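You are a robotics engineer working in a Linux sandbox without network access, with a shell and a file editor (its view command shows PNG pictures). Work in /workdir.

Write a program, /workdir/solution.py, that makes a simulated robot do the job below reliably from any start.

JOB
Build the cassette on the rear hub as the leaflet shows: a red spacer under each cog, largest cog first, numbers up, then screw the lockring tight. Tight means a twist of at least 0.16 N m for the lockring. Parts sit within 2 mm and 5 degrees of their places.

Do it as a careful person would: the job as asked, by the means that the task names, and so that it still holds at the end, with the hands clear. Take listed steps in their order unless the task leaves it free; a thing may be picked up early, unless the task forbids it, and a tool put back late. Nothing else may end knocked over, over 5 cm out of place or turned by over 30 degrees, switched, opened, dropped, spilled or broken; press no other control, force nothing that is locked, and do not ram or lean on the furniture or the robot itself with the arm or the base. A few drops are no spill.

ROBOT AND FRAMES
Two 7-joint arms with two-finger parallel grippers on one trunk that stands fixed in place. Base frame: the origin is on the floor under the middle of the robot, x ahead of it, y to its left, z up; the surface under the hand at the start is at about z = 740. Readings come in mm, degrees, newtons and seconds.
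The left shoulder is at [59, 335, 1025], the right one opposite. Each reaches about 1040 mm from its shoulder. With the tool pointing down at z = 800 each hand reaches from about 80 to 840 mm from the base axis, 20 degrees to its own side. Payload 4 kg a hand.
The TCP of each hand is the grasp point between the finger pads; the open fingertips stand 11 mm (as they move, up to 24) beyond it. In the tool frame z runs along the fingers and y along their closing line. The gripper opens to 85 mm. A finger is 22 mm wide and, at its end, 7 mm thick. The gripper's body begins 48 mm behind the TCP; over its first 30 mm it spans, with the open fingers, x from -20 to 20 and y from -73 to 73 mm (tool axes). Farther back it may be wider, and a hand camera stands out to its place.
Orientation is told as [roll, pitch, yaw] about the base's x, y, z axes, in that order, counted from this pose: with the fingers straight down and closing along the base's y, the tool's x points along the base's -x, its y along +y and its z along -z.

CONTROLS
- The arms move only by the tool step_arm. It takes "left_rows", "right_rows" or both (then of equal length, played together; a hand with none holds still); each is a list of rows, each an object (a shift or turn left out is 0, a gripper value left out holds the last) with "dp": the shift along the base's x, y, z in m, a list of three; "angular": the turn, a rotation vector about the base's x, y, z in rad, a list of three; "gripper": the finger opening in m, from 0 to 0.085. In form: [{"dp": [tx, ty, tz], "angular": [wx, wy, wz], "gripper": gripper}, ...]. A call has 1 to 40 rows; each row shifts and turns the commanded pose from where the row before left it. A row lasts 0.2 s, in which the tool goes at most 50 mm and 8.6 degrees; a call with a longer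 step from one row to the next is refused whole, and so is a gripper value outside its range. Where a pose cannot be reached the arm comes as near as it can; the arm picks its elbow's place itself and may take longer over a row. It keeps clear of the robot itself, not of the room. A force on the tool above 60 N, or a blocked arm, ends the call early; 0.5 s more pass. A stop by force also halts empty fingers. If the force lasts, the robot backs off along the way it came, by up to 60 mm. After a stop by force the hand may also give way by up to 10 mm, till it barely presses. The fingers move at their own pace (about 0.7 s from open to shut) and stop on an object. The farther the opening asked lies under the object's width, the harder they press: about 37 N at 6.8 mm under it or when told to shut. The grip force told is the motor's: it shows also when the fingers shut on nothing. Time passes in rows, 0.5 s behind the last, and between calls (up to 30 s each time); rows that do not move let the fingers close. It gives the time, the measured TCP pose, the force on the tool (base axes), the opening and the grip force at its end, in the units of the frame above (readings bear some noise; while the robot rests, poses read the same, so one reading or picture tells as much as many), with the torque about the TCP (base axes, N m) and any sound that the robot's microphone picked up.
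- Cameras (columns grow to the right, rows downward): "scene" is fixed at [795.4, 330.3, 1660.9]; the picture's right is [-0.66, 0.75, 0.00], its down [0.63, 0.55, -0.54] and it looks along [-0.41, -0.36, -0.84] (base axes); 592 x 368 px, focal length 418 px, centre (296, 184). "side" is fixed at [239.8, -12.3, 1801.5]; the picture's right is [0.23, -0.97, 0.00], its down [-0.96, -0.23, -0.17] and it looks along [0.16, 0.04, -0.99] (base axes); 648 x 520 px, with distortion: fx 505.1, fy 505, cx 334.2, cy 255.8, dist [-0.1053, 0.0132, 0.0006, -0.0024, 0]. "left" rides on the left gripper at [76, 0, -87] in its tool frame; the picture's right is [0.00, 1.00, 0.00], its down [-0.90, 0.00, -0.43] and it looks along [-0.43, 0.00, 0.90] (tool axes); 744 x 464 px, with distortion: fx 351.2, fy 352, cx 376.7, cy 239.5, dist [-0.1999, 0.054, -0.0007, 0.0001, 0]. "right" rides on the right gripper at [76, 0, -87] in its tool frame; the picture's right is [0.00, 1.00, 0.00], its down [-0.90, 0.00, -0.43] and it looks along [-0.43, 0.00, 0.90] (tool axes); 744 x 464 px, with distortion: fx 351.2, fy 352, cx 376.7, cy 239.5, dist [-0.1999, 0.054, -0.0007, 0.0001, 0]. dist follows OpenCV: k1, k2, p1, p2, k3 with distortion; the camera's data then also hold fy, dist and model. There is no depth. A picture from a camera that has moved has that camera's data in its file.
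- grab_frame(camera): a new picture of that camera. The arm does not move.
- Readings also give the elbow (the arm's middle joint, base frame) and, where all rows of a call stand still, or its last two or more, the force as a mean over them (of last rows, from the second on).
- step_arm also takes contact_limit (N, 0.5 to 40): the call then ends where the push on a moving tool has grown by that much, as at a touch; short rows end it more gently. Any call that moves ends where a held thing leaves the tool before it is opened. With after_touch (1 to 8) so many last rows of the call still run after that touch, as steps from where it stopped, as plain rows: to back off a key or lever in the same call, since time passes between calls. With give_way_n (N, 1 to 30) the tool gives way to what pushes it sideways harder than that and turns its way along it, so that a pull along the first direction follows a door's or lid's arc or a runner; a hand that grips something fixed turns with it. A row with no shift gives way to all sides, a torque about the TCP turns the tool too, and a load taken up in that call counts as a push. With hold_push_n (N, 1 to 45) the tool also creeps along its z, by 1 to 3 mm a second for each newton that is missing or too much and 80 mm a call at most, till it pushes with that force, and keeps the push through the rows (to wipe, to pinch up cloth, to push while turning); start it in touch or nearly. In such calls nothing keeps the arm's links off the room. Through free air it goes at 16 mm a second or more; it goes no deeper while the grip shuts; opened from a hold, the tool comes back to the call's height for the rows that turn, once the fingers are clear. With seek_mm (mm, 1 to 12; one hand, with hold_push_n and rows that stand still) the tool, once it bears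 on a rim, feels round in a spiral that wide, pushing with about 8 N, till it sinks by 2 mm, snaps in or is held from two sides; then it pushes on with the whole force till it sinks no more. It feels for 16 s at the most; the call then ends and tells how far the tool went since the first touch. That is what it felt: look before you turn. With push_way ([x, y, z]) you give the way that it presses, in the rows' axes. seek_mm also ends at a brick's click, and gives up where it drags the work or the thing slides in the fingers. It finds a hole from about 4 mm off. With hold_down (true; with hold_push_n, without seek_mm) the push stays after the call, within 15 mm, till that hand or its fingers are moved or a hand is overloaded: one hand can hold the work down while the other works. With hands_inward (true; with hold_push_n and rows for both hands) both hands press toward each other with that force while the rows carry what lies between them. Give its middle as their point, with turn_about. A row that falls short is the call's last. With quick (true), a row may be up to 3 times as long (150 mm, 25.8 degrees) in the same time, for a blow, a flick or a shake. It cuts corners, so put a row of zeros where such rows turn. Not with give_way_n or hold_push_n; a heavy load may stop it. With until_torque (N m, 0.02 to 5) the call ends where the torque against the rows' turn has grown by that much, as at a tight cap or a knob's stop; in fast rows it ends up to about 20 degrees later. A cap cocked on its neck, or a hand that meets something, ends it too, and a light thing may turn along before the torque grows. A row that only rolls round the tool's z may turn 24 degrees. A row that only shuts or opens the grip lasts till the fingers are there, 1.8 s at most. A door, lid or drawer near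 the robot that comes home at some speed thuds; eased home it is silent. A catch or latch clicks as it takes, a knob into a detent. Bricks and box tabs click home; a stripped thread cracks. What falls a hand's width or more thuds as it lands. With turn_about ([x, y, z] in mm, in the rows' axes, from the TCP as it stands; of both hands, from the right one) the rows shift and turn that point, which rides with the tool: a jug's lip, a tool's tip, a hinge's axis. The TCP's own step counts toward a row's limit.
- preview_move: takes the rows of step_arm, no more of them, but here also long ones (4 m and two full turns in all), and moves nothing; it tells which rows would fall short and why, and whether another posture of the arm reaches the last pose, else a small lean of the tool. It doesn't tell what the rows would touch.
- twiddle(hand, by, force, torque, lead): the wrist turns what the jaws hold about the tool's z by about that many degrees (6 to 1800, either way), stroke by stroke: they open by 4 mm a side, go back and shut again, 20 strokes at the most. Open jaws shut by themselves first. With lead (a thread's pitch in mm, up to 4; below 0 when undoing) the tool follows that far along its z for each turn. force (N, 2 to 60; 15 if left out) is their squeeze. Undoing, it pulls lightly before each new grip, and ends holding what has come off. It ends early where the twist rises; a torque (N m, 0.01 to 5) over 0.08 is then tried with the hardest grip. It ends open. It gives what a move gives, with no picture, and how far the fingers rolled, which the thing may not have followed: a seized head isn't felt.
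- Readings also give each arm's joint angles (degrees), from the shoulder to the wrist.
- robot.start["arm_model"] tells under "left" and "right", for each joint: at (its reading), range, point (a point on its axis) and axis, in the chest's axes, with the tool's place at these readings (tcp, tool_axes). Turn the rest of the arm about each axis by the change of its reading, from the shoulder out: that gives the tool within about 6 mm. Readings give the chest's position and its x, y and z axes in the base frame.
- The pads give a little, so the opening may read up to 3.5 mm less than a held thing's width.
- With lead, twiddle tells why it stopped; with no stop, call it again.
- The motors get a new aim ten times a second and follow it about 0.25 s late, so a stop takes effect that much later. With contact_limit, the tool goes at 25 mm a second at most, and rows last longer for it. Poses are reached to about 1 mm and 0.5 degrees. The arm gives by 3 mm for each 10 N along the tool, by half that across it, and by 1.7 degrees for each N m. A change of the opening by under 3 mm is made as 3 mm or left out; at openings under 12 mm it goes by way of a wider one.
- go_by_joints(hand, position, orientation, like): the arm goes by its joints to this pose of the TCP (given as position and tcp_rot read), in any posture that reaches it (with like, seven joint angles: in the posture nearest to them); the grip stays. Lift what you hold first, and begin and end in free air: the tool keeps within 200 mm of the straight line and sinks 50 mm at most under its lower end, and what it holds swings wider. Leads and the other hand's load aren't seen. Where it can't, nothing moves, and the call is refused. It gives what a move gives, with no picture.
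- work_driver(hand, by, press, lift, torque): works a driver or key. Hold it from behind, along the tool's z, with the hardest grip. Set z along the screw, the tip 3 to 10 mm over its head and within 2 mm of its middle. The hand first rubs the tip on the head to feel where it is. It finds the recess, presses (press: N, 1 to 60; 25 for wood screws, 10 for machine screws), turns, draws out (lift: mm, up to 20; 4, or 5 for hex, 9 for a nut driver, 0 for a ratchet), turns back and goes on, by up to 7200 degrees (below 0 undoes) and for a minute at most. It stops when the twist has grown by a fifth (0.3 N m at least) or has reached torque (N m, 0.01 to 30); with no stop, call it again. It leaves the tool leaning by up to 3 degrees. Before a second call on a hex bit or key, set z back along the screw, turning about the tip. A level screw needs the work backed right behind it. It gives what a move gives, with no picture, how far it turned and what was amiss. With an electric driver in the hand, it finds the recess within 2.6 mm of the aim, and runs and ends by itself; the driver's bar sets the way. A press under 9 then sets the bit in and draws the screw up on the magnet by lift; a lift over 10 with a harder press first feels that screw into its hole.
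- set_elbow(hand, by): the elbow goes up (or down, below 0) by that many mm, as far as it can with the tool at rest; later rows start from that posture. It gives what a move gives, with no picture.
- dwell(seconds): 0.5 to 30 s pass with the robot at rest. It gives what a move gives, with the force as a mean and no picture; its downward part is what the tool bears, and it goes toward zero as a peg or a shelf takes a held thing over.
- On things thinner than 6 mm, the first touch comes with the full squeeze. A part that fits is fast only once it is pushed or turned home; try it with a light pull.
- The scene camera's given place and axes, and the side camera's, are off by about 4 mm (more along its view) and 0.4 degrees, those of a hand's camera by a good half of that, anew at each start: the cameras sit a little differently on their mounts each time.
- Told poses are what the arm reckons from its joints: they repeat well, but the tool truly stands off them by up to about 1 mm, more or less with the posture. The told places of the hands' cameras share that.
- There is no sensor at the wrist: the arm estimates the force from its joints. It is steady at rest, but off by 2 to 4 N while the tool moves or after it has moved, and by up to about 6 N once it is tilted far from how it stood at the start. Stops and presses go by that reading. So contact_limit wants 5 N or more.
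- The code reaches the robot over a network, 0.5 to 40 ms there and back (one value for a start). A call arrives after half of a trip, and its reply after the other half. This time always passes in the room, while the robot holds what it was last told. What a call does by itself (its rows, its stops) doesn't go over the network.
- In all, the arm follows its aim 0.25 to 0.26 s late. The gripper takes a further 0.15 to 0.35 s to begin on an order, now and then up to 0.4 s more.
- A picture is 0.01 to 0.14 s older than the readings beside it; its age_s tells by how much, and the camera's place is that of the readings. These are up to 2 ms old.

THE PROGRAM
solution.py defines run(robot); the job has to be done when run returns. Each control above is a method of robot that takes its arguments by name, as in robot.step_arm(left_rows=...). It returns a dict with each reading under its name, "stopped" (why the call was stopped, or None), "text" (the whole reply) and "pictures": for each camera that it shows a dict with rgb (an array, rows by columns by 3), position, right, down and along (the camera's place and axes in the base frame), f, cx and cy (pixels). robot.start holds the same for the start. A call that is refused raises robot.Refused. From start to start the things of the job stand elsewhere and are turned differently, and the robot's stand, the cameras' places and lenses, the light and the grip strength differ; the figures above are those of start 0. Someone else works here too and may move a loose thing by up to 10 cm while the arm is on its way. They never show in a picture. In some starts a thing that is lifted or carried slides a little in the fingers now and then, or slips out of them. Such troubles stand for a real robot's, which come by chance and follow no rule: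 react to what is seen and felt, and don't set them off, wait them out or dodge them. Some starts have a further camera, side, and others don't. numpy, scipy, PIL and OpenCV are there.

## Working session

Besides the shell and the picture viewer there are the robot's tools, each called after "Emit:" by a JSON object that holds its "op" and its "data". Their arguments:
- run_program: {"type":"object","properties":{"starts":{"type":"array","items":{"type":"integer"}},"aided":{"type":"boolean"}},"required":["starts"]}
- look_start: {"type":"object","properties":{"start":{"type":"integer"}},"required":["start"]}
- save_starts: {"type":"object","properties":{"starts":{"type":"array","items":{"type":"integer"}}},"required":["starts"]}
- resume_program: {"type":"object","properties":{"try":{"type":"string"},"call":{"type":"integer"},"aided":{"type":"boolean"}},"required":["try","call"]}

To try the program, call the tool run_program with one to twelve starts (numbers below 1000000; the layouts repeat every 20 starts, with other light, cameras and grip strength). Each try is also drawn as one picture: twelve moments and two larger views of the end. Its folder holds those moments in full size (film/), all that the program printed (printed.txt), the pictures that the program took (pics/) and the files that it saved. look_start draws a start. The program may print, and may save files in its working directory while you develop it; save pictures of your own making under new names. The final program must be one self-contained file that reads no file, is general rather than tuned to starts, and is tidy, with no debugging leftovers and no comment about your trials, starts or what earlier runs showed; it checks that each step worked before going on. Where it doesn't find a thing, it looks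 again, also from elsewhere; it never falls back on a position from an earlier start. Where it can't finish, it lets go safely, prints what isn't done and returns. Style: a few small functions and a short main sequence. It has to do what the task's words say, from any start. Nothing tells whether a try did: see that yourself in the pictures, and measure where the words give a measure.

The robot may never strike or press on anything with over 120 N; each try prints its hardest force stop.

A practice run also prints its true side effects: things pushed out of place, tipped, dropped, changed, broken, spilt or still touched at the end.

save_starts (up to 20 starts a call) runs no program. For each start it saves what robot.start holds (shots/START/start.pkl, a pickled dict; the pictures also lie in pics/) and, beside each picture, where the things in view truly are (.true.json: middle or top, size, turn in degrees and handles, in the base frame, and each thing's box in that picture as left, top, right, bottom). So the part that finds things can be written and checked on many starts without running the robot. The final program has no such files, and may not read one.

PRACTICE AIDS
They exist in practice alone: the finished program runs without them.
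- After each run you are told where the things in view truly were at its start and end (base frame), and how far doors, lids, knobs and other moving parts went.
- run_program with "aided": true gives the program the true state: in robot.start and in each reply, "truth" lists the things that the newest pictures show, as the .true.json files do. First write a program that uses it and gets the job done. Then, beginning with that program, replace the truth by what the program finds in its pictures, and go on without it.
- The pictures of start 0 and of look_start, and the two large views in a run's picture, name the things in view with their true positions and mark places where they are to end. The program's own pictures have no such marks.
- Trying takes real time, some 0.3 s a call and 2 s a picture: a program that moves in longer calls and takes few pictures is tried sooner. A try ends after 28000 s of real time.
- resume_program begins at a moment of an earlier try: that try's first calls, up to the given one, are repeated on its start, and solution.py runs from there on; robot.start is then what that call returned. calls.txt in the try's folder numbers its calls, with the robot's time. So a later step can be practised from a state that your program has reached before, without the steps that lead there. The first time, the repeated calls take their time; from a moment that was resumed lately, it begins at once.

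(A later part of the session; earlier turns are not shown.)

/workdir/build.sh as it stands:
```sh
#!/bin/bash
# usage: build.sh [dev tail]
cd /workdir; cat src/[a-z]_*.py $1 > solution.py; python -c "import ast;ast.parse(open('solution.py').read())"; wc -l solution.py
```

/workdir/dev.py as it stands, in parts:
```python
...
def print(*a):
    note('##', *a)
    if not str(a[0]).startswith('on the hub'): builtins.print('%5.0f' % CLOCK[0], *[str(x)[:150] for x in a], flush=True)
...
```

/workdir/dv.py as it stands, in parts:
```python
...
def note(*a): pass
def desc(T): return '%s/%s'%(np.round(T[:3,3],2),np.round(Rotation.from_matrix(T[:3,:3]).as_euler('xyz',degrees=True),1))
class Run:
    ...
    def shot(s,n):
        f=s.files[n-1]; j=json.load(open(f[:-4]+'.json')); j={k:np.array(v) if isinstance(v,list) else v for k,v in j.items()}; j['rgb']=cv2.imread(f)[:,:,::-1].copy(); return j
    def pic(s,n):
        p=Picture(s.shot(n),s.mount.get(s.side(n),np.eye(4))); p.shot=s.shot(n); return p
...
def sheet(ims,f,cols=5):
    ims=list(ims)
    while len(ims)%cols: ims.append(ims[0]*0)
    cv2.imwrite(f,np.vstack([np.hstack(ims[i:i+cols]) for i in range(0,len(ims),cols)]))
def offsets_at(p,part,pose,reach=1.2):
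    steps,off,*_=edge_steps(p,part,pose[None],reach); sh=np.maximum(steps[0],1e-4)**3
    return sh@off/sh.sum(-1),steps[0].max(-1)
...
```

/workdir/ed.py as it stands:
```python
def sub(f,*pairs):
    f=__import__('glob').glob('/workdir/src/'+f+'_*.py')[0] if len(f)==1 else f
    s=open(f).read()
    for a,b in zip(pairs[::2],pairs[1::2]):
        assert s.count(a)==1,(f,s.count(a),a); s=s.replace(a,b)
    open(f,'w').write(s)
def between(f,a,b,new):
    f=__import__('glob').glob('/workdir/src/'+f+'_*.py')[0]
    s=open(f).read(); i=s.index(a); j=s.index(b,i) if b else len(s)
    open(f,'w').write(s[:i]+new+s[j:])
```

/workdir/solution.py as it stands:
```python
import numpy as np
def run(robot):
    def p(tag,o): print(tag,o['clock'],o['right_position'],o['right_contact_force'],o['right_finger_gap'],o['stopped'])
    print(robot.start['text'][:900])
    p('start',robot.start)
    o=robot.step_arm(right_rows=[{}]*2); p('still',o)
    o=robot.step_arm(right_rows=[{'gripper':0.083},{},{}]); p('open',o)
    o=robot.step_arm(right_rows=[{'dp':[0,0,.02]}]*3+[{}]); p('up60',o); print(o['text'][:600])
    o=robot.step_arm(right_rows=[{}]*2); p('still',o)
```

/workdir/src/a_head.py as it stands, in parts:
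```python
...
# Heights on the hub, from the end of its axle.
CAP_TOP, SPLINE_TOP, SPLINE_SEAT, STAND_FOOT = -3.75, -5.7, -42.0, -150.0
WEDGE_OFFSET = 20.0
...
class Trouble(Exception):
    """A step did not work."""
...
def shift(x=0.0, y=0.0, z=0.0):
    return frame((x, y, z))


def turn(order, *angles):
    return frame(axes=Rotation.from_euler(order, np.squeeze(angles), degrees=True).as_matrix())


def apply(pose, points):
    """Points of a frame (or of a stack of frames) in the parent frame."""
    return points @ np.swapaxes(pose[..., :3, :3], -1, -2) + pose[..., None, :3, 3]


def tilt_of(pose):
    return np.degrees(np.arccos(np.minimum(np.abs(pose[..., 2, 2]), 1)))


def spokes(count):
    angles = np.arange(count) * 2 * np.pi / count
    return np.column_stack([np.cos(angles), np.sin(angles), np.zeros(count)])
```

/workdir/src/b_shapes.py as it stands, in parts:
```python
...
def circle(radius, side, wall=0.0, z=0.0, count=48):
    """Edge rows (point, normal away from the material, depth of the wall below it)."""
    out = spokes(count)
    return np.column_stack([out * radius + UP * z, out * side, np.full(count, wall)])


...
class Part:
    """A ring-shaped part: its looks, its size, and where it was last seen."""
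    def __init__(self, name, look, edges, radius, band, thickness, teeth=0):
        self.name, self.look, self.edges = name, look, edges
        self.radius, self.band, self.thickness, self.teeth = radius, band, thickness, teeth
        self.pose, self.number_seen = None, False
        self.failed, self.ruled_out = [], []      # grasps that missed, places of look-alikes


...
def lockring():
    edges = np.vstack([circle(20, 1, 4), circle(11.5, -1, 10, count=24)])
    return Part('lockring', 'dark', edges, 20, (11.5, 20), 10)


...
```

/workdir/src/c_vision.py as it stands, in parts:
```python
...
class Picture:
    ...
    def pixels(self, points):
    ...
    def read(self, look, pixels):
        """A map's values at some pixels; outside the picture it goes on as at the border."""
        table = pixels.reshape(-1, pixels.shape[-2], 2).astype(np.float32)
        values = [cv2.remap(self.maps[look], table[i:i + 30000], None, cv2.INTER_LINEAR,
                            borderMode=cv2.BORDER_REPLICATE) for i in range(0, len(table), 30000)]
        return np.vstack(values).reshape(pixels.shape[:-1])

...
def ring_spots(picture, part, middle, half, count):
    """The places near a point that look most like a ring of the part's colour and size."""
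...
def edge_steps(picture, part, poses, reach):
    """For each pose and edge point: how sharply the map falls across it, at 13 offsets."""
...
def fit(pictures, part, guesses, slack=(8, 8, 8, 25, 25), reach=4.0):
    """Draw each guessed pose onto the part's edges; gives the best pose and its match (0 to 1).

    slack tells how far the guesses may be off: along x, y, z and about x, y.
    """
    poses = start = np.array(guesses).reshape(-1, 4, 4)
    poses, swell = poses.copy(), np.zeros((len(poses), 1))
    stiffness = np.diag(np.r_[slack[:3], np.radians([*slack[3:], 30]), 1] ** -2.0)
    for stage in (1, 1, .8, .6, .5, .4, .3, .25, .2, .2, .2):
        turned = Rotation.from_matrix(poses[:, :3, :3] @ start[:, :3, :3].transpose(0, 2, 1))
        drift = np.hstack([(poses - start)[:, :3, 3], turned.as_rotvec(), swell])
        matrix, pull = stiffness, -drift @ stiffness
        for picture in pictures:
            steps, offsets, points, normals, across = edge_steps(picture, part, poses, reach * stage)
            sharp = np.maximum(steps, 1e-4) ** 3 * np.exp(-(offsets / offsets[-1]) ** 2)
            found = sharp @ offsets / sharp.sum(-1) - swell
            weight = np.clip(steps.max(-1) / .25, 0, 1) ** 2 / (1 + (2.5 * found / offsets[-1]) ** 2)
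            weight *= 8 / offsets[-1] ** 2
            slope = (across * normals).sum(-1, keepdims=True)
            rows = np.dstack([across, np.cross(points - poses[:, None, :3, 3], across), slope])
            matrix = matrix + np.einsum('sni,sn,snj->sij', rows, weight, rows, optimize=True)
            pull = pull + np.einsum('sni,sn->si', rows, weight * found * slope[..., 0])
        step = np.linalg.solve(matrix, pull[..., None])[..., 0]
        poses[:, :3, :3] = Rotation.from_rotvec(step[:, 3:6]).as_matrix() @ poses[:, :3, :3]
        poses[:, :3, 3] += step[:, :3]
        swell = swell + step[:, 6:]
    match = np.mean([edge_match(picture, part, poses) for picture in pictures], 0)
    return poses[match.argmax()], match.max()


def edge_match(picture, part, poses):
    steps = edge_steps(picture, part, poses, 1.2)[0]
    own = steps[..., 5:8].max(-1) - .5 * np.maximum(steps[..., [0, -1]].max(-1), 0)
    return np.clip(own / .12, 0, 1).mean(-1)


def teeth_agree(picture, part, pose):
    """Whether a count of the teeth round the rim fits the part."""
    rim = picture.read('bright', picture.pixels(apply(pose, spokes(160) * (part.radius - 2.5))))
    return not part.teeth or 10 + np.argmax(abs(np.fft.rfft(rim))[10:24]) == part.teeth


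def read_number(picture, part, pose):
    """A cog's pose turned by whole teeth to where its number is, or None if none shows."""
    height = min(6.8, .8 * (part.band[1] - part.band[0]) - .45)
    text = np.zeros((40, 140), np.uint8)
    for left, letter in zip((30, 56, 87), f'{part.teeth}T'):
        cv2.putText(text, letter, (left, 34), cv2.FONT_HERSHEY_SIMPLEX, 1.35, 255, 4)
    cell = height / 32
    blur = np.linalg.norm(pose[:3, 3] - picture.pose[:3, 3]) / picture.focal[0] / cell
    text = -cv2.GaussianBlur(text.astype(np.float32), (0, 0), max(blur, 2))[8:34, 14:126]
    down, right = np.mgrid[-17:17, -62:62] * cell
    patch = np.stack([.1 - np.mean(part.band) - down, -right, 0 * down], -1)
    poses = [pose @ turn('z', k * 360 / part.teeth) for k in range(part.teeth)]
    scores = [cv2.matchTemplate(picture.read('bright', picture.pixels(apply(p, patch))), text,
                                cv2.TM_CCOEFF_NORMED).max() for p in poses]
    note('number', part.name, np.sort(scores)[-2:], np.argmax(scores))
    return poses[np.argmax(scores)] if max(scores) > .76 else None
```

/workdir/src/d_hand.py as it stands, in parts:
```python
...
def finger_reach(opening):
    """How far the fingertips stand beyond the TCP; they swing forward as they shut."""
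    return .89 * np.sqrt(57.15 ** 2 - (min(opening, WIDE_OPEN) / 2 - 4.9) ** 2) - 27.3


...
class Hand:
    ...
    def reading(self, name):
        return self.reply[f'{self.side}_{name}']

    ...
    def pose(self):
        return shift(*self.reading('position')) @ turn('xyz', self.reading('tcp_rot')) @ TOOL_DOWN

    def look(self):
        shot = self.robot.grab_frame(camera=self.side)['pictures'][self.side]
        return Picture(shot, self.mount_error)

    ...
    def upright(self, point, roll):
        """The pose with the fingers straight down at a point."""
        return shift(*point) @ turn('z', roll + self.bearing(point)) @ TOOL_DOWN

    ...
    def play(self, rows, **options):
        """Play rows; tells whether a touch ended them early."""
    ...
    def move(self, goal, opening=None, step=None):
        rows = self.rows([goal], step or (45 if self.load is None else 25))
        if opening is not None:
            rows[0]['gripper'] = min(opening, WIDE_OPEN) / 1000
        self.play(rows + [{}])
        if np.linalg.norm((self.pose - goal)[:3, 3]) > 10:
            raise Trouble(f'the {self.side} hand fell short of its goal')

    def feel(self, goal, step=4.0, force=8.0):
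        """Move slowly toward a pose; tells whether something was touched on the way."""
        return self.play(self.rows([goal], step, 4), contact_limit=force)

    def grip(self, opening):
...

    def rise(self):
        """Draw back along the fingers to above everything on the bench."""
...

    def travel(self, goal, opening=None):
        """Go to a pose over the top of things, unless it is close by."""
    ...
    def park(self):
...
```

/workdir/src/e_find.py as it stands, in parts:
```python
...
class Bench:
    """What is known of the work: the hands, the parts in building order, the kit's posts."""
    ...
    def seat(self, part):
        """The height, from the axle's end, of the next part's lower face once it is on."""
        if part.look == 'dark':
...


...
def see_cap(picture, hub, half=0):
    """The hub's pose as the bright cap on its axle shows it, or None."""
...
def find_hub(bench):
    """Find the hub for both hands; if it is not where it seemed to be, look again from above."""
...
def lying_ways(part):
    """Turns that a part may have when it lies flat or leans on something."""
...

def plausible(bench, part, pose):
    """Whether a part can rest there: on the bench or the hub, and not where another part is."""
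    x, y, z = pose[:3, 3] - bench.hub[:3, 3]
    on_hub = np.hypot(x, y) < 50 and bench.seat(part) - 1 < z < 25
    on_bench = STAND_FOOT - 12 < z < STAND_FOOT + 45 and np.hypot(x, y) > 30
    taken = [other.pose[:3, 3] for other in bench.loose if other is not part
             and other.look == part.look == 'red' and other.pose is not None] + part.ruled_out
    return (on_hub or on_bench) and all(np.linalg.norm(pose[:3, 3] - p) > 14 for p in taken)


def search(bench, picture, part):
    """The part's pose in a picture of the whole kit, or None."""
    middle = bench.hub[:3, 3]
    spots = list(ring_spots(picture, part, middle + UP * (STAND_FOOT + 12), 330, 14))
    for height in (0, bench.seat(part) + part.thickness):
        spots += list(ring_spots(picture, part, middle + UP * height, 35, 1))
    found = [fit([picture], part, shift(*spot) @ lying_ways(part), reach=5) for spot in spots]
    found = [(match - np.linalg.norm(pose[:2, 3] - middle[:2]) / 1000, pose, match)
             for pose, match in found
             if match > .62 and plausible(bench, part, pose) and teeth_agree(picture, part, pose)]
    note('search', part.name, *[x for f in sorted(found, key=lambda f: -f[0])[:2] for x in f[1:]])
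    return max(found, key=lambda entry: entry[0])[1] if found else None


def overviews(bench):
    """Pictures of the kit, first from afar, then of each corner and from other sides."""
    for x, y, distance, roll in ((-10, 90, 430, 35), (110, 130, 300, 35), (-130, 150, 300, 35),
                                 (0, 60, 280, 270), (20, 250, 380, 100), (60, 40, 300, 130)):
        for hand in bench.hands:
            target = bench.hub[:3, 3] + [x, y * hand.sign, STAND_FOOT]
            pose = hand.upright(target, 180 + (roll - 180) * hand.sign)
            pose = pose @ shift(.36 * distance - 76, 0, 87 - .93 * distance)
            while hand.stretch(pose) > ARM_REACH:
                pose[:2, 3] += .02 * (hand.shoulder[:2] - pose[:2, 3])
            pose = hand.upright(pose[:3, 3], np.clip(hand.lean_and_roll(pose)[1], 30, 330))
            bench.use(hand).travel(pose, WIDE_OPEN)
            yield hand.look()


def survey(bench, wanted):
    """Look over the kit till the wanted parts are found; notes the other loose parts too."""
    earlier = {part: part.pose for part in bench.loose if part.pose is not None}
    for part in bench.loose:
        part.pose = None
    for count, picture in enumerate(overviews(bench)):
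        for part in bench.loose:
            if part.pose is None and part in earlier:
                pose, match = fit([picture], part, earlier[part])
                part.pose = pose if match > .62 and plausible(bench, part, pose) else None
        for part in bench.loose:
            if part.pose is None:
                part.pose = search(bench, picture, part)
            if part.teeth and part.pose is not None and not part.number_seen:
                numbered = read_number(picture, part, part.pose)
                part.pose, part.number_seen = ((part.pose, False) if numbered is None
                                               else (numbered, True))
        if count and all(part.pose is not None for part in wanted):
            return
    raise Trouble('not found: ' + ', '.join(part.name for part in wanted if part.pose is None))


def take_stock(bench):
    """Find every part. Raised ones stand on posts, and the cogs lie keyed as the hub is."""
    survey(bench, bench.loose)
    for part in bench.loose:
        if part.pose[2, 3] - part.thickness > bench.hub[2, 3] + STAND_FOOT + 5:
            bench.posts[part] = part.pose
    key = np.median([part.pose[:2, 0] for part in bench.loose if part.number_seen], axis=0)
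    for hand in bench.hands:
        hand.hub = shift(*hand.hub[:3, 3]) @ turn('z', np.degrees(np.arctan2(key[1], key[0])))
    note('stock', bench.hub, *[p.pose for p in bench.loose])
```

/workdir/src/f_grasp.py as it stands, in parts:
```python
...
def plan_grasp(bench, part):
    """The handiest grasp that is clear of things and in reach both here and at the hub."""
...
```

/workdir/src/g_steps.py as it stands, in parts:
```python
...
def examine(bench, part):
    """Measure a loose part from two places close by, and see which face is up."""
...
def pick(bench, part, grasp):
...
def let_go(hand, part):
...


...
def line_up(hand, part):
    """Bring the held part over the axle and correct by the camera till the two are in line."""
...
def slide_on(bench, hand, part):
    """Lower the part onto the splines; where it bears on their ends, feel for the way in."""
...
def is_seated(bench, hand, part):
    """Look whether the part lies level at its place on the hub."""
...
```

View /workdir/v/a.png

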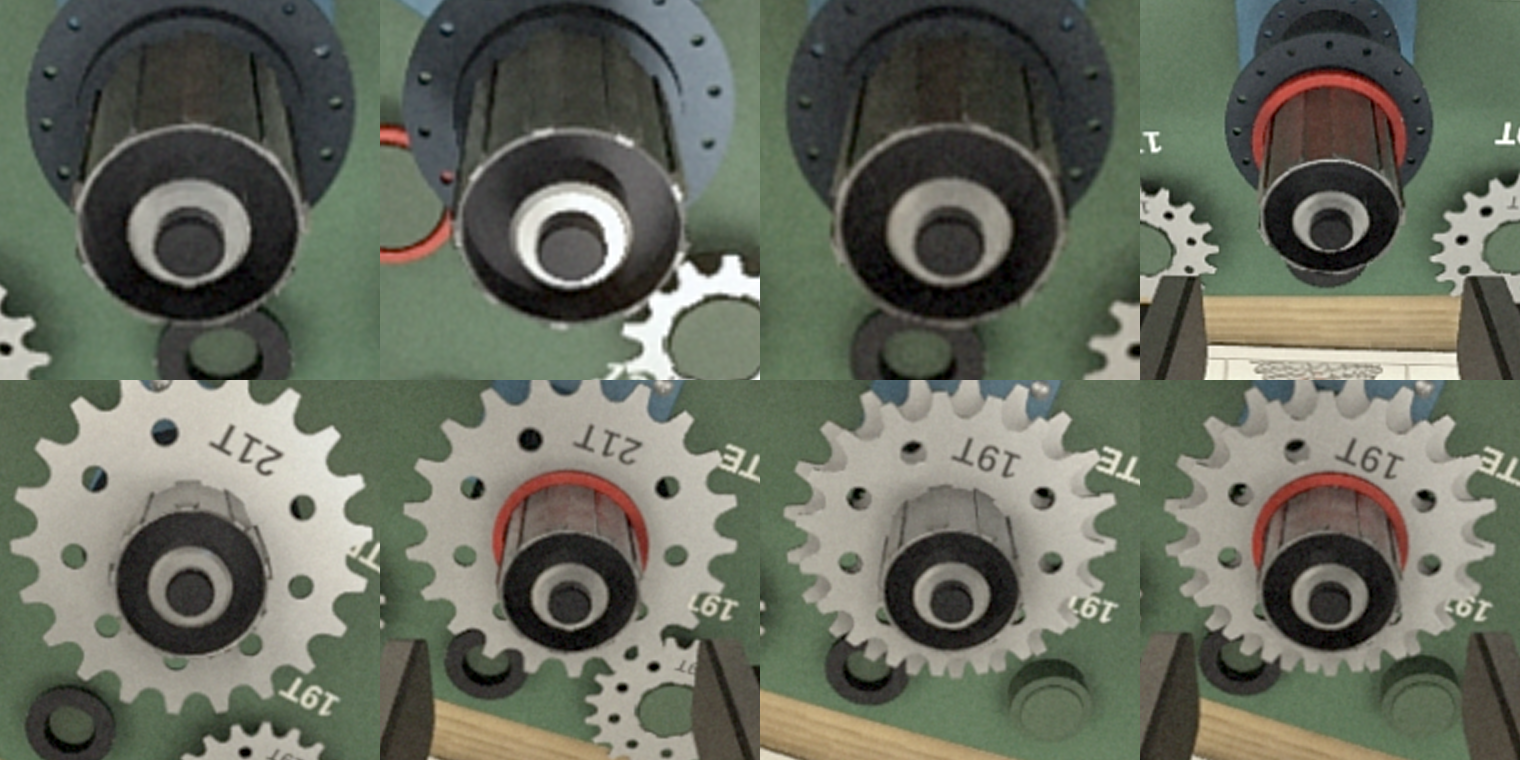

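```bash
cd /workdir && grep -h "examine\|picked\|load\|aim\|depth\|down\|sought" runs/027*/log.txt runs/026*/log.txt | cut -c1-190 | sed 's/\[np.float.*)\]//'
```

```text
   90 p16 examine spacer 1 [441.8, 0.6, 758.3]/[0.5, 1.2, 0.2] 0.99  TRUE cassette  [442.0, 0.0, 755.0] -90.0 0
  103 p16 picked [439.3, 0.5, 770.4]/[0.3, -8.8, 0.4] 39.9 [0.4, 0.7, -0.3]
  111 p17 load [-0.2, 0.7, -0.3]/[-0.7, -1.0, 0.1] 0.88
  114 p17 aim [-0.6, 0.6, -1.8]/[-0.3, -0.2, 0.3]
  116 p17 depth 4.58 [0.9, 0.9, 1.1]
  120 p17 down 33.18 [0.5, -0.2, -36.3]/[0.0, 0.0, -0.0]
  129 p20 examine 21T cog [569.5, 186.5, 762.8]/[-0.2, 0.1, -0.1] 1.0  TRUE twenty-on [570.0, 186.0, 761.0] -90.0 0
  140 p20 picked [586.9, 194.4, 766.7]/[-0.0, 0.2, 25.7] 86.5 [1.8, -0.1, -0.3]
  148 p21 load [-1.1, -0.5, 0.3]/[0.2, 1.2, -2.0] 0.87
  152 p21 aim [-0.4, 0.5, -2.1]/[-0.3, -0.2, 0.4]
  153 p21 depth 4.7 [0.4, -0.7, -1.5]
  157 p21 down 33.2 [0.2, 0.2, -37.1]/[-0.1, -0.1, -0.3]
  166 p24 examine spacer 2 [373.9, 0.7, 757.6]/[0.2, -0.4, -0.0] 1.0  TRUE cassette  [374.0, 0.0, 755.0] -90.0 0
  172 p24 picked [374.1, 0.3, 770.4]/[-0.3, -0.7, 19.7] 40.9 [2.4, -2.8, -0.4]
  180 p25 load [-1.1, -0.0, 1.1]/[0.2, 1.1, 0.4] 0.97
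  183 p25 aim [-0.6, 0.4, -2.4]/[-0.0, -0.2, 0.0]
  184 p25 depth 3.26 [-1.9, 1.4, 0.4]
  188 p25 down 23.95 [-0.6, 0.0, -27.0]/[0.3, 0.3, -0.1]
  194 p28 examine 19T cog [634.6, 90.6, 762.4]/[0.2, -0.0, 18.9] 1.0  TRUE nineteen- [635.0, 90.0, 761.0] -90.0 0
  200 p28 picked [635.3, 90.1, 766.5]/[0.0, -0.0, 19.0] 80.9 [1.3, -0.3, 0.2]
  209 p29 load [0.4, -0.2, 0.3]/[-0.6, -0.3, -0.1] 0.77
  213 p29 aim [-0.3, -0.4, -3.5]/[0.5, -0.0, 0.4]
  215 p29 depth 3.56 [-0.6, 0.0, -0.7]
  218 p29 down 24.96 [0.5, -0.0, -28.9]/[-0.3, 0.1, -0.2]
  224 p32 examine spacer 3 [373.7, 69.7, 757.6]/[0.2, 0.1, 0.0] 1.0  TRUE cassette  [374.0, 69.0, 755.0] -90.0 0
  231 p32 picked [374.4, 69.3, 769.9]/[0.2, 0.1, 20.5] 40.9 [1.1, -0.7, 1.0]
  239 p33 load [0.3, -0.1, 0.7]/[0.1, 1.0, -0.2] 0.96
  242 p33 aim [-0.1, 0.3, -2.2]/[-0.0, 0.1, -0.2]
  244 p33 depth 4.44 [1.1, -0.3, -0.7]
  246 p33 down 19.64 [-0.1, -0.2, -22.7]/[0.1, 0.1, 0.3]
  256 p36 examine 17T cog [634.0, -85.7, 763.6]/[-0.1, 0.5, 0.2] 1.0  TRUE seventeen [635.0, -88.0, 761.0] -90.0 0
  263 p36 picked [634.2, -85.6, 769.9]/[-0.3, 0.3, -10.5] 72.9 [0.9, -1.0, 1.2]
  271 p37 load [1.3, 0.7, -1.2]/[1.1, -1.1, 0.2] 0.8
  274 p37 aim [-0.7, 0.6, -2.9]/[0.4, -0.1, -0.0]
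  276 p37 depth 0.63 [2.4, 0.0, 1.4]
  294 p37 sought 21.61 [0.3, -0.0, -25.5]/[0.4, -0.6, -0.9]
  295 p37 down 21.71 [0.1, 0.0, -25.6]/[0.6, -0.6, -0.2]
  316 p41 examine 17T cog [566.6, -187.3, 766.6]/[4.5, 3.7, 4.6] 0.54  TRUE sixteen-t [568.0, -190.0, 761.0] -90.0 0
  334 p45 examine 17T cog [523.8, 2.6, 869.6]/[-3.9, 2.6, -0.9] 0.62  TRUE seventeen [525.0, 0.0, 865.0] -91.0 0
  347 p45 picked [523.9, 8.0, 879.5]/[-2.8, 3.4, 10.0] 64.7 [-3.9, 8.3, 6.7]
  366 p49 examine 17T cog [566.4, -187.8, 761.4]/[-0.6, -4.8, 5.8] 0.55  TRUE sixteen-t [568.0, -190.0, 761.0] -90.0 0
  389 p53 examine 17T cog [566.6, -186.7, 765.1]/[5.3, 1.1, 3.0] 0.54  TRUE sixteen-t [568.0, -190.0, 761.0] -90.0 0
  410 p57 examine 17T cog [566.6, -188.6, 761.3]/[4.0, -3.6, 6.8] 0.54  TRUE sixteen-t [568.0, -190.0, 761.0] -90.0 0
   88 p16 examine spacer 1 [441.9, 1.4, 756.2]/[0.2, -0.4, 0.1] 1.0  TRUE cassette  [442.0, 0.0, 755.0] -90.0 0
   95 p16 picked [441.7, 1.2, 768.1]/[0.2, -0.5, 0.4] 40.9 [1.3, 0.3, 1.1]
  103 p17 load [-0.4, 0.5, 0.6]/[-0.1, 0.9, 0.0] 0.93
  106 p17 aim [-0.0, -0.2, -1.7]/[-0.2, -0.1, -0.4]
  107 p17 depth 4.65 [2.3, -0.4, -0.5]
  111 p17 down 33.15 [0.4, -0.4, -36.2]/[0.3, 0.1, 0.1]
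  131 p22 examine 21T cog [569.1, 186.2, 763.5]/[-0.1, 0.0, -0.0] 1.0  TRUE twenty-on [570.0, 186.0, 761.0] -90.0 0
  141 p22 picked [586.9, 194.4, 767.1]/[-0.3, -0.0, 25.4] 86.8 [4.7, -0.2, 0.8]
  150 p23 load [-1.3, -0.3, 0.0]/[0.4, 0.8, -2.1] 0.89
  153 p23 aim [0.5, 0.8, -2.6]/[0.2, -0.4, 0.1]
  155 p23 depth 4.18 [0.5, 0.5, 0.3]
  158 p23 down 32.88 [-0.8, -0.6, -36.8]/[-0.1, 0.1, 0.0]
  167 p26 examine spacer 2 [373.4, 0.4, 757.9]/[-0.3, 1.2, -0.0] 1.0  TRUE cassette  [374.0, 0.0, 755.0] -90.0 0
  174 p26 picked [373.5, -0.1, 770.1]/[0.3, 0.9, 19.8] 40.9 [1.1, -0.8, -0.2]
  182 p27 load [0.3, 0.5, -0.3]/[0.3, -0.7, -0.0] 0.97
  185 p27 aim [0.0, 0.5, -2.3]/[-0.1, -0.0, -0.3]
  186 p27 depth 3.77 [0.9, -0.3, -0.3]
  190 p27 down 25.37 [-0.4, 0.1, -28.4]/[-0.1, -0.0, 0.2]
  196 p30 examine 19T cog [633.7, 90.4, 763.4]/[0.0, 0.0, 0.0] 1.0  TRUE nineteen- [635.0, 90.0, 761.0] -90.0 0
  205 p30 picked [634.0, 90.1, 766.8]/[-0.4, 0.1, 19.2] 80.9 [0.2, -0.2, 1.9]
  213 p31 load [0.2, 0.4, -0.8]/[1.6, -3.7, -0.0] 0.76
  215 p32 load [0.3, 0.0, -0.3]/[0.1, 0.5, 0.1] 0.86
  218 p32 aim [0.2, -0.1, -2.8]/[-0.1, -0.4, 0.1]
  220 p32 depth -0.12 [0.9, 0.3, 0.3]
  223 p32 sought 25.37 [-0.3, -0.1, -29.3]/[1.1, -0.2, 0.1]
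  225 p32 down 25.47 [-0.3, -0.1, -29.4]/[1.1, -0.2, 0.1]
  231 p35 examine spacer 3 [373.7, 69.6, 756.4]/[0.7, -0.6, 0.1] 1.0  TRUE cassette  [374.0, 69.0, 755.0] -90.0 0
  238 p35 picked [373.3, 68.9, 769.0]/[0.3, -1.0, 19.7] 40.9 [0.9, -0.5, -1.2]
  245 p36 load [0.4, 0.2, 0.6]/[-0.5, 1.5, -0.1] 0.97
  248 p36 aim [0.9, 0.3, -2.0]/[0.1, 0.0, 0.0]
  249 p36 depth 3.99 [2.6, 0.7, 0.6]
  252 p36 down 19.8 [0.2, 0.2, -22.9]/[0.2, -0.1, -0.1]
  266 p41 examine 17T cog [566.7, -187.4, 756.0]/[-8.0, -12.4, 4.4] 0.56  TRUE sixteen-t [568.0, -190.0, 761.0] -90.0 0
  281 p45 examine 17T cog [566.4, -188.0, 756.5]/[-4.5, -11.5, 5.1] 0.55  TRUE sixteen-t [568.0, -190.0, 761.0] -90.0 0
  296 p49 examine 17T cog [567.3, -188.1, 753.8]/[-8.9, -12.4, 4.6] 0.58  TRUE sixteen-t [568.0, -190.0, 761.0] -90.0 0
  310 p53 examine 17T cog [566.6, -187.8, 756.0]/[-6.3, -11.7, 4.8] 0.55  TRUE sixteen-t [568.0, -190.0, 761.0] -90.0 0
  326 p57 examine 17T cog [566.9, -187.6, 755.4]/[-7.9, -10.9, 4.0] 0.56  TRUE sixteen-t [568.0, -190.0, 761.0] -90.0 0
```

```bash
cd /workdir && for r in runs/0{0,1,2}*; do echo $r $(ls $r/pics 2>/dev/null | wc -l) $(grep -c -i "twiddle" $r/calls.txt); done | awk '{printf "%s ",$0} END{print ""}'; cat > t1.py <<'EOF'
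exec(open('dv.py').read())
R=Run('027*')
ims=[]
for n in (2,13,14,27,28,35,36,54):
    p=R.pic(n); c=np.array([642,0,755.])
    uv=p.pixels(c); h=35*351/np.linalg.norm(c-p.pose[:3,3]); s=380/2/h
    M=np.array([[s,0,190-uv[0]*s],[0,s,190-uv[1]*s]])
    ims.append(cv2.warpAffine((255*(p.shot['rgb']/255)**.6).astype(np.uint8)[:,:,::-1].copy(),M,(380,380),flags=cv2.INTER_CUBIC))
sheet(ims,'v/a.png',4)
EOF
python t1.py
```

```text
runs/002_start0 36 0 runs/003_start0 10 0 runs/004_start0 26 0 runs/005_start0 18 0 runs/006_start0 24 0 runs/007_start0 18 0 runs/008_start0 22 0 runs/009_start0 18 0 runs/010_start0 20 0 runs/011_start0 18 0 runs/012_start0 30 0 runs/013_start0 22 0 runs/014_start0 44 0 runs/015_start0 24 0 runs/016_start0 90 0 runs/017_start0 8 0 runs/018_start0 28 0 runs/019_start20 116 0 runs/019_start40 108 0 runs/019_start60 112 0 runs/020_start40 4 2 runs/021_start40 6 0 runs/022_start40 12 0 runs/023_start40 20 0 runs/024_start40 8 3 runs/025_start40 26 0 runs/026_start40 122 0 runs/027_start40 122 0 runs/028_start40 0 0 
```

View /workdir/v/a.png

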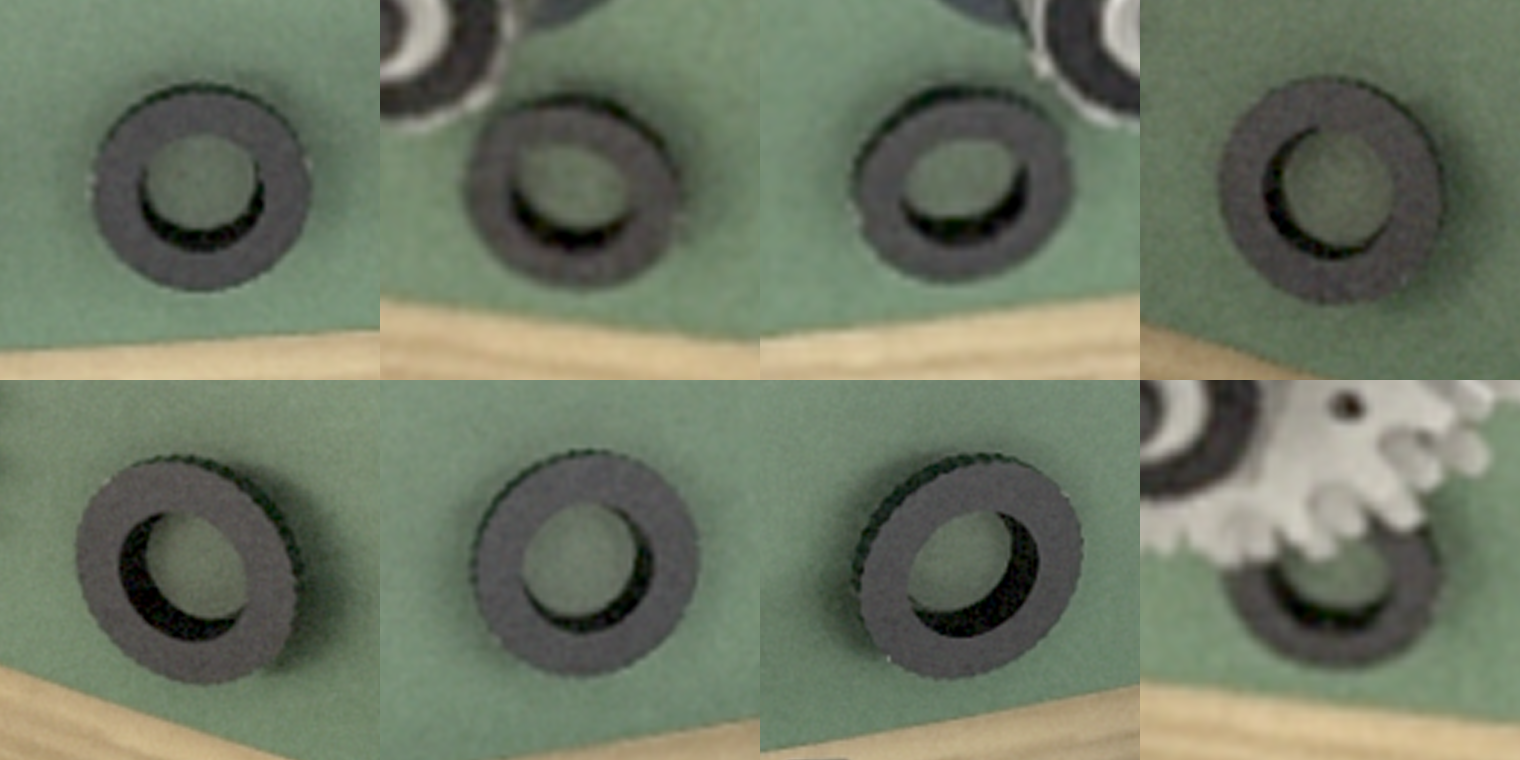

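```bash
cd /workdir && cat > t2.py <<'EOF'
exec(open('dv.py').read())
R=Run('027*')
def mk(ro,wo,ri,wi,z=0): 
    return Part('l','dark',np.vstack([circle(ro,1,wo),circle(ri,-1,wi,count=24)]),20,(11.5,20),10)
for ns in ((2,35,36,14),(27,28,13)):
    P=[R.pic(n) for n in ns]
    v=np.array([642,0,758,20,4,11.5,10.])
    for it in range(8):
        part=mk(*v[3:]); T=shift(*v[:3]); tg=[]
        for p in P:
            off,w=offsets_at(p,part,T,2.5 if it<3 else 1.2)
            _,_,pts,nrm,acr=edge_steps(p,part,T[None],1); tg.append((pts[0]+nrm[0]*off[:,None],acr[0],np.clip(w/.2,0,1)))
        def f(u):
            pa=mk(*u[3:]); o=[]
            for p,(t,a,w) in zip(P,tg):
                o.append(((edge_steps(p,pa,shift(*u[:3])[None],1)[2][0]-t)*a).sum(-1)*w)
            return np.concatenate(o)
        r=least_squares(f,v,loss='soft_l1',f_scale=.3); v=r.x
    print(v,np.std(r.fun))
    print([ (n,desc(fit([p],mk(*v[3:]),shift(*v[:3]))[0])) for n,p in zip(ns,P)])
    print([ (n,desc(fit([p],lockring(),shift(*v[:3]))[0])) for n,p in zip(ns,P)])
ims=[]
for n in (2,13,28,36):
    p=R.pic(n); c=np.array([642,0,755.])
    uv=p.pixels(c); h=35*351/np.linalg.norm(c-p.pose[:3,3]); s=380/2/h
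    M=np.array([[s,0,190-uv[0]*s],[0,s,190-uv[1]*s]])
    m=cv2.warpAffine(p.maps['dark'],M,(380,380),flags=cv2.INTER_CUBIC); m=(m-m.min())/(m.max()-m.min())*255; print(n,p.maps['dark'][int(uv[1]),int(uv[0])-int(h*.45)],p.maps['dark'][int(uv[1]),int(uv[0])-int(h*.9)])
    ims.append(np.dstack([m]*3).astype(np.uint8))
sheet(ims,'v/a.png',4)
EOF
python t2.py
```

```text
[641.16   2.3  757.8   20.21   3.73  10.6    6.35] 0.485125689793957
[(2, '[642.94   2.11 754.12]/[-0.9 -3.2  0. ]'), (35, '[641.86   2.87 755.12]/[ 2.3 -1.6 -0. ]'), (36, '[642.82   3.53 756.09]/[ 0.8 -1.  -0. ]'), (14, '[642.64   2.82 754.21]/[-0.1 -2.4  0. ]')]
[(2, '[644.44   2.07 751.09]/[-0.7 -5.6  0. ]'), (35, '[643.09   3.88 750.82]/[ 4.  -4.4 -0.2]'), (36, '[642.32   3.25 757.17]/[ 1.2 -2.6 -0. ]'), (14, '[643.95   3.12 752.88]/[ 0.5 -3.3 -0. ]')]
[641.98   0.57 757.37  20.36   3.78  10.43   5.75] 0.41313637574682266
[(27, '[642.71   0.16 754.47]/[-2.8 -2.4  0.1]'), (28, '[643.38  -0.55 755.38]/[-1.7 -0.3  0. ]'), (13, '[644.02  -0.   753.96]/[ 0.1 -1.9 -0. ]')]
[(27, '[644.16  -1.29 748.75]/[-3.8 -8.2  0.3]'), (28, '[643.2   -0.89 755.63]/[-1.3 -3.7  0. ]'), (13, '[644.17  -0.02 754.23]/[-0.5 -3.4  0. ]')]
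2 -4.2745314 -4.9074717
13 -4.2397738 -4.955256
28 -4.2697353 -4.9293876
36 -4.196137 -4.8834
```

View /workdir/v/a.png

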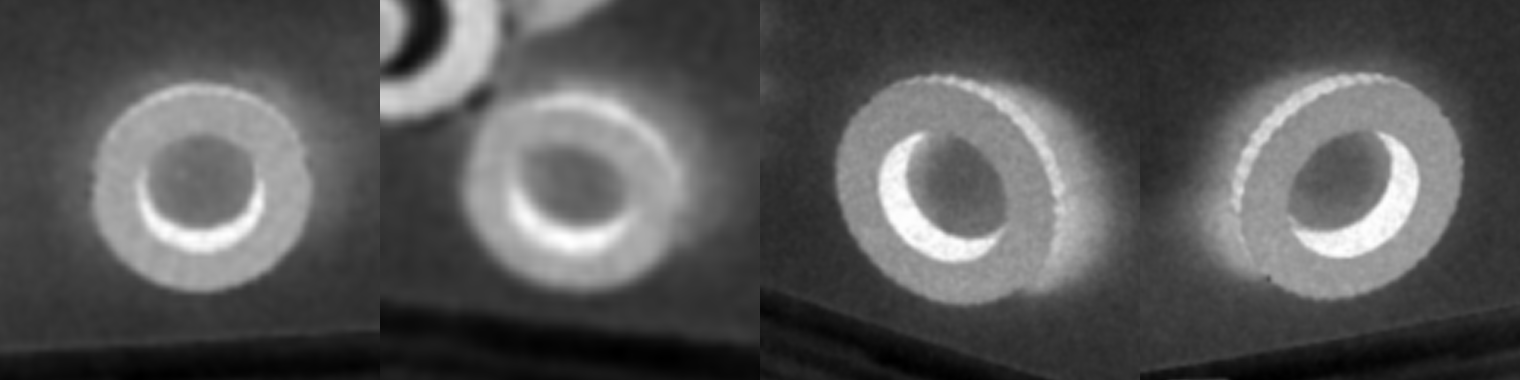

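```bash
cd /workdir && cat > edit1.py <<'EOF'
from ed import *
sub('a',"CAP_TOP, SPLINE_TOP, SPLINE_SEAT, STAND_FOOT = -3.75, -5.7, -42.0, -150.0","CAP_TOP, SPLINE_TOP, SPLINE_SEAT, STAND_FOOT = -4.3, -6.0, -42.0, -150.0")
sub('b',"""    edges = np.vstack([circle(20, 1, 4), circle(11.5, -1, 10, count=24)])
    return Part('lockring', 'dark', edges, 20, (11.5, 20), 10)""","""    edges = np.vstack([circle(20.1, 1, 3.8), circle(10.6, -1, 7, count=24)])
    return Part('lockring', 'dark', edges, 20, (10.6, 20), 10)""",
"        self.pose, self.number_seen = None, False\n","        self.pose, self.home, self.number_seen = None, None, False\n")
sub('c',"    return poses[match.argmax()], match.max()\n","    best = np.argmax(match - tilt_of(poses) / 400)\n    return poses[best], match[best]\n")
between('c',"def teeth_agree","def read_number","")
sub('d',"""        rows = self.rows([goal], step or (45 if self.load is None else 25))
        if opening is not None:
            rows[0]['gripper'] = min(opening, WIDE_OPEN) / 1000
        self.play(rows + [{}])
        if np.linalg.norm((self.pose - goal)[:3, 3]) > 10:
            raise Trouble(f'the {self.side} hand fell short of its goal')
""","""        for _ in range(2):
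            rows = self.rows([goal], step or (45 if self.load is None else 25))
            if opening is not None:
                rows[0]['gripper'] = min(opening, WIDE_OPEN) / 1000
            self.play(rows + [{}])
            if np.linalg.norm((self.pose - goal)[:3, 3]) < 6:
                return
        raise Trouble(f'the {self.side} hand fell short of its goal')
""")
between('e',"def plausible","def overviews",'''def plausible(bench, part, pose):
    """Whether a part can rest there: on the bench or the hub, and not where another part is."""
    x, y, z = pose[:3, 3] - bench.hub[:3, 3]
    on_hub = np.hypot(x, y) < 50 and bench.seat(part) - 1 < z < 25
    on_bench = STAND_FOOT - 12 < z < STAND_FOOT + 45 and np.hypot(x, y) > 30
    taken = [other.pose[:3, 3] for other in bench.loose if other is not part
             and other.look == part.look and other.pose is not None] + part.ruled_out
    return (on_hub or on_bench) and all(np.linalg.norm(pose[:2, 3] - p[:2]) > 14 for p in taken)


def sightings(bench, picture, part, fussy):
    """Where a part may be in a picture of the kit, as (merit, pose); fussy keeps to the mat."""
    middle = bench.hub[:3, 3]
    spots = list(ring_spots(picture, part, middle + UP * (STAND_FOOT + 12), 330, 14))
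    for height in (0, bench.seat(part) + part.thickness):
        spots += list(ring_spots(picture, part, middle + UP * height, 35, 1))
    for spot in spots:
        pose, match = fit([picture], part, shift(*spot) @ lying_ways(part), reach=5)
        bore = picture.pixels(apply(pose, spokes(12) * .6 * part.band[0]))
        on_mat = np.sort(picture.read('green', bore))[-4] > .06
        away = np.linalg.norm(pose[:2, 3] - middle[:2])
        if match > .62 and (not fussy or (match > .8 and (on_mat or away < 30))):
            yield match - away / 1000, pose


''')
between('e',"def survey","def take_stock",'''def survey(bench, wanted):
    """Look over the kit till the wanted parts are found; notes the other loose parts too."""
    earlier = {part: part.pose for part in bench.loose if part.pose is not None}
    for part in bench.loose:
        part.pose = None
    for count, picture in enumerate(overviews(bench)):
        for part in bench.loose:
            if part.pose is None and part in earlier:
                pose, match = fit([picture], part, earlier[part])
                part.pose = pose if match > .8 and plausible(bench, part, pose) else None
        missing = [part for part in bench.loose if part.pose is None]
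        kinds = {(part.look, part.teeth): part for part in missing}
        seen = {kind: list(sightings(bench, picture, part, count < 6)) for kind, part in kinds.items()}
        offers = [(*offer, part) for part in missing for offer in seen[part.look, part.teeth]]
        for merit, pose, part in sorted(offers, key=lambda offer: -offer[0]):
            if part.pose is None and plausible(bench, part, pose):
                part.pose = pose
                note('found', part.name, pose, merit)
        if all(part.pose is not None for part in wanted):
            for part in missing:
                part.pose = earlier.get(part) if part.pose is None else part.pose
            return picture
    raise Trouble('not found: ' + ', '.join(part.name for part in wanted if part.pose is None))


''')
between('e',"def take_stock",None,'''def take_stock(bench):
    """Find every part and remember where it lay; the raised ones stand on posts."""
    survey(bench, bench.loose)
    for part in bench.loose:
        part.home = part.pose
        if part.pose[2, 3] - part.thickness > bench.hub[2, 3] + STAND_FOOT + 3:
            bench.posts[part] = part.pose


''')
EOF
grep -n "key\|number_seen" src/*.py | cut -c1-170
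```

```text
src/b_shapes.py:31:        self.pose, self.number_seen = None, False
src/e_find.py:141:    note('search', part.name, *[x for f in sorted(found, key=lambda f: -f[0])[:2] for x in f[1:]])
src/e_find.py:142:    return max(found, key=lambda entry: entry[0])[1] if found else None
src/e_find.py:173:            if part.teeth and part.pose is not None and not part.number_seen:
src/e_find.py:175:                part.pose, part.number_seen = ((part.pose, False) if numbered is None
src/e_find.py:183:    """Find every part. Raised ones stand on posts, and the cogs lie keyed as the hub is."""
src/e_find.py:188:    key = np.median([part.pose[:2, 0] for part in bench.loose if part.number_seen], axis=0)
src/e_find.py:190:        hand.hub = shift(*hand.hub[:3, 3]) @ turn('z', np.degrees(np.arctan2(key[1], key[0])))
src/f_grasp.py:79:    options.sort(key=lambda option: option[0])
```

```bash
cd /workdir && cat >> edit1.py <<'EOF'
sub('b',"self.pose, self.home, self.number_seen = None, None, False","self.pose, self.home, self.keyed = None, None, False     # keyed: its number was seen",
"self.failed, self.ruled_out = [], []      # grasps that missed, places of look-alikes","self.failed, self.doubted = [], []        # grasps that missed, places where it was not")
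sub('d',"""            self.reply = self.robot.step_arm(**{f'{self.side}_rows': rows[first:first + 40]},
                                             **options)
""","""            self.reply = self.robot.step_arm(**{f'{self.side}_rows': rows[first:first + 40]},
                                             **options)
""")
sub('e',"other.pose is not None] + part.ruled_out","other.pose is not None]",
"""        away = np.linalg.norm(pose[:2, 3] - middle[:2])
""","""        away = np.linalg.norm(pose[:2, 3] - middle[:2])
        match -= .15 * sum(np.linalg.norm((pose - old)[:2, 3]) < 14 for old in part.doubted)
""",
"""    for count, picture in enumerate(overviews(bench)):
""","""    pictures = []
    for picture in overviews(bench):
        pictures.append(picture)
""","""        seen = {kind: list(sightings(bench, picture, part, count < 6)) for kind, part in kinds.items()}
""","""        seen = {kind: list(sightings(bench, picture, part, len(pictures) <= 6))
                for kind, part in kinds.items()}
""","            return picture\n","            return pictures\n",
'''"""Look over the kit till the wanted parts are found; notes the other loose parts too."""''','''"""Look over the kit till the wanted parts are found; gives the pictures that it took."""''',
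"""        self.built = []
        self.posts = {}
""","""        self.built, self.posts = [], {}
        self.hand = self.hands[0]
""","""        self.hands[hand is self.hands[0]].park()
        return hand
""","""        self.hands[hand is self.hands[0]].park()
        self.hand = hand
        return hand
""","Clear the other hand out of this one's way.","Make this the working hand, and clear the other out of its way.")
between('e',"def take_stock",None,'''def take_stock(bench):
    """Find every part. Raised ones stand on posts, and the cogs lie keyed as the hub is."""
    pictures = survey(bench, bench.loose)
    for part in bench.loose:
        part.home = part.pose
        if part.pose[2, 3] - part.thickness > bench.hub[2, 3] + STAND_FOOT + 3:
            bench.posts[part] = part.pose
    cogs, keyed = [part for part in bench.loose if part.teeth], []
    for picture in chain(pictures, overviews(bench)):
        poses = [read_number(picture, part, fit([picture], part, part.pose)[0]) for part in cogs]
        keyed += [pose[:2, 0] for pose in poses if pose is not None]
        if len(keyed) >= 5:
            x, y = np.median(keyed, axis=0)
            for hand in bench.hands:
                hand.hub = shift(*hand.hub[:3, 3]) @ turn('z', np.degrees(np.arctan2(y, x)))
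            note('stock', bench.hub, len(keyed))
            return
    raise Trouble('the numbers on the cogs could not be read')


''')
sub('a',"from itertools import product","from itertools import chain, product")
sub('f',"""    rim = rim if rim[2, 2] > 0 else rim @ turn('y', 180)
""","""    rim = rim if rim[2, 2] > 0 else rim @ turn('y', 180)
""")
between('g',"    note('examine'","def wedge",'''    note('examine', part.name, pose, match, [float(edge_match(p, part, pose[None])[0]) for p in pictures])
    numbered = [read_number(picture, part, pose) for picture in pictures if part.teeth]
    numbered = [found for found in numbered if found is not None]
    if match < (.5 if numbered else .7):
        part.doubted.append(part.pose)
        raise Trouble('it is not where it was seen')
    part.pose, part.keyed = (numbered[-1], True) if numbered else (pose, not part.teeth)


''')
sub('g',"    hand.load = np.linalg.inv(tool) @ (pose if numbered is None else numbered)\n","    hand.load = np.linalg.inv(tool) @ (pose if numbered is None else numbered)\n    part.keyed |= numbered is not None\n",
"Measure a loose part from two places close by, and see which face is up.","Measure a loose part from two places close by, and look for a cog's number.",
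"SPLINE_TOP - 4), aside), 1, 5)","SPLINE_TOP - 4), aside), 1, 7)")
between('g',"def is_seated",None,'''def is_seated(bench, part):
    """Look whether the part lies level at its place on the hub, a cog with its number up."""
    hand = bench.hand
    hand.travel(hand.hub @ shift(z=45) @ TOOL_DOWN, WIDE_OPEN)
    picture = hand.look()
    hub = see_cap(picture, hand.hub)
    seat = (hand.hub if hub is None else hub) @ shift(z=bench.seat(part) + part.thickness)
    pose, match = fit([picture], part, seat, (.3, .3, 5, 3, 3), 2)
    pose = read_number(picture, part, pose) if part.teeth else pose
    if pose is None or match < .45:
        note('seated', None, match)
        return False
    error = np.linalg.inv(seat) @ pose
    note('seated', error, match)
    return np.linalg.norm(error[:3, 3]) < 2 and np.trace(error[:3, :3]) > 2.99


def press_top(hand, opening, force):
    """Press the fingertips down on both sides of the axle; gives the height that they reach."""
    above = hand.hub @ shift(z=finger_reach(opening) + 10) @ TOOL_DOWN
    hand.travel(above @ shift(z=-10), opening)
    hand.grip(opening)
    hand.feel(above @ shift(z=10 - SPLINE_SEAT), 2, force)
    height = hand.pose[2, 3] - finger_reach(opening) - hand.hub[2, 3]
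    note('pressed', height, hand.reading('contact_force'))
    hand.rise()
    return height


def press_home(bench, part):
    """Press the part down onto its seat; tells whether it is there."""
    top = press_top(bench.hand, 28 if part.look == 'dark' else 39, 12)
    return abs(top - bench.seat(part) - part.thickness) < 1.3


def set_down(bench, part):
    """If the part is still held, put it back where it first lay."""
    hand = bench.hand
    if hand.load is not None:
        goal = part.home @ np.linalg.inv(hand.load)
        hand.travel(shift(z=30) @ goal)
        hand.feel(goal, 2)
        let_go(hand, part)


def put_on(bench, part):
    """Take one part to its place on the hub; after a mishap, find it again and start over."""
    for _ in range(6):
        if part.pose is None:
            survey(bench, [part])
        try:
            examine(bench, part)
            pick(bench, part, plan_grasp(bench, part))
            line_up(bench.hand, part)
            slide_on(bench, bench.hand, part)
            let_go(bench.hand, part)
            if is_seated(bench, part) or press_home(bench, part):
                return
        except Trouble as trouble:
            print(f'{part.name}: {trouble}')
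            set_down(bench, part)
            if is_seated(bench, part):
                return
        part.pose = None
    raise Trouble(f'the {part.name} could not be put on')


def resists(hand, tool):
    """Grip the lockring and turn on slowly; gives the mean twist that it bears."""
    hand.travel(tool @ shift(z=-15), 55)
    hand.feel(tool, 2)
    hand.grip(28)
    twists = []
    for _ in range(6):
        hand.play([{'angular': [0, 0, -np.radians(1.5)]}] * 2)
        twists.append(hand.reading('ft_torque')[2])
    hand.grip(55)
    note('twists', np.array(twists))
    return np.mean(twists[1:])


def tighten(bench):
    """Screw the lockring down till the twist rises, and feel that it is down and tight."""
    hand = bench.hand
    for call in range(7):
        tips = SPLINE_TOP + max(5.5 - 1.5 * call, 3)
        tool = hand.upright(hand.hub[:3, 3] + UP * (tips + finger_reach(40)), 180)
        hand.travel(tool @ shift(z=-15), 55)
        hand.feel(tool, 2)
        hand.reply = bench.robot.twiddle(hand=hand.side, by=540, force=30, torque=.35, lead=1.0)
        note('twiddle', hand.reply['stopped'], hand.pose @ TOOL_DOWN, hand.reading('finger_gap'))
        if hand.reply['stopped'] and resists(hand, tool) > .3:
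            if press_top(hand, 28, 6) < SPLINE_TOP + 7.5:
                return
    raise Trouble('the lockring is not tight')


def run(robot):
    bench = Bench(robot)
    try:
        find_hub(bench)
        take_stock(bench)
        while bench.loose:
            put_on(bench, bench.loose[0])
            bench.built.append(bench.loose.pop(0))
            bench.built[-1].pose = bench.hub @ shift(z=bench.seat(bench.built[-1]))
            print('on the hub:', bench.built[-1].name)
        tighten(bench)
        bench.hand.park()
    except Trouble as trouble:
        print('Not done:', trouble)
''')
EOF
python edit1.py && ./build.sh dev.py && sed -n '/^def survey/,/^def take_stock/p' src/e_find.py
```

```text
941 solution.py
def survey(bench, wanted):
    """Look over the kit till the wanted parts are found; gives the pictures that it took."""
    earlier = {part: part.pose for part in bench.loose if part.pose is not None}
    for part in bench.loose:
        part.pose = None
    pictures = []
    for picture in overviews(bench):
        pictures.append(picture)
        for part in bench.loose:
            if part.pose is None and part in earlier:
                pose, match = fit([picture], part, earlier[part])
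                part.pose = pose if match > .8 and plausible(bench, part, pose) else None
        missing = [part for part in bench.loose if part.pose is None]
        kinds = {(part.look, part.teeth): part for part in missing}
        seen = {kind: list(sightings(bench, picture, part, len(pictures) <= 6))
                for kind, part in kinds.items()}
        offers = [(*offer, part) for part in missing for offer in seen[part.look, part.teeth]]
        for merit, pose, part in sorted(offers, key=lambda offer: -offer[0]):
            if part.pose is None and plausible(bench, part, pose):
                part.pose = pose
                note('found', part.name, pose, merit)
        if all(part.pose is not None for part in wanted):
            for part in missing:
                part.pose = earlier.get(part) if part.pose is None else part.pose
            return pictures
    raise Trouble('not found: ' + ', '.join(part.name for part in wanted if part.pose is None))


def take_stock(bench):
```

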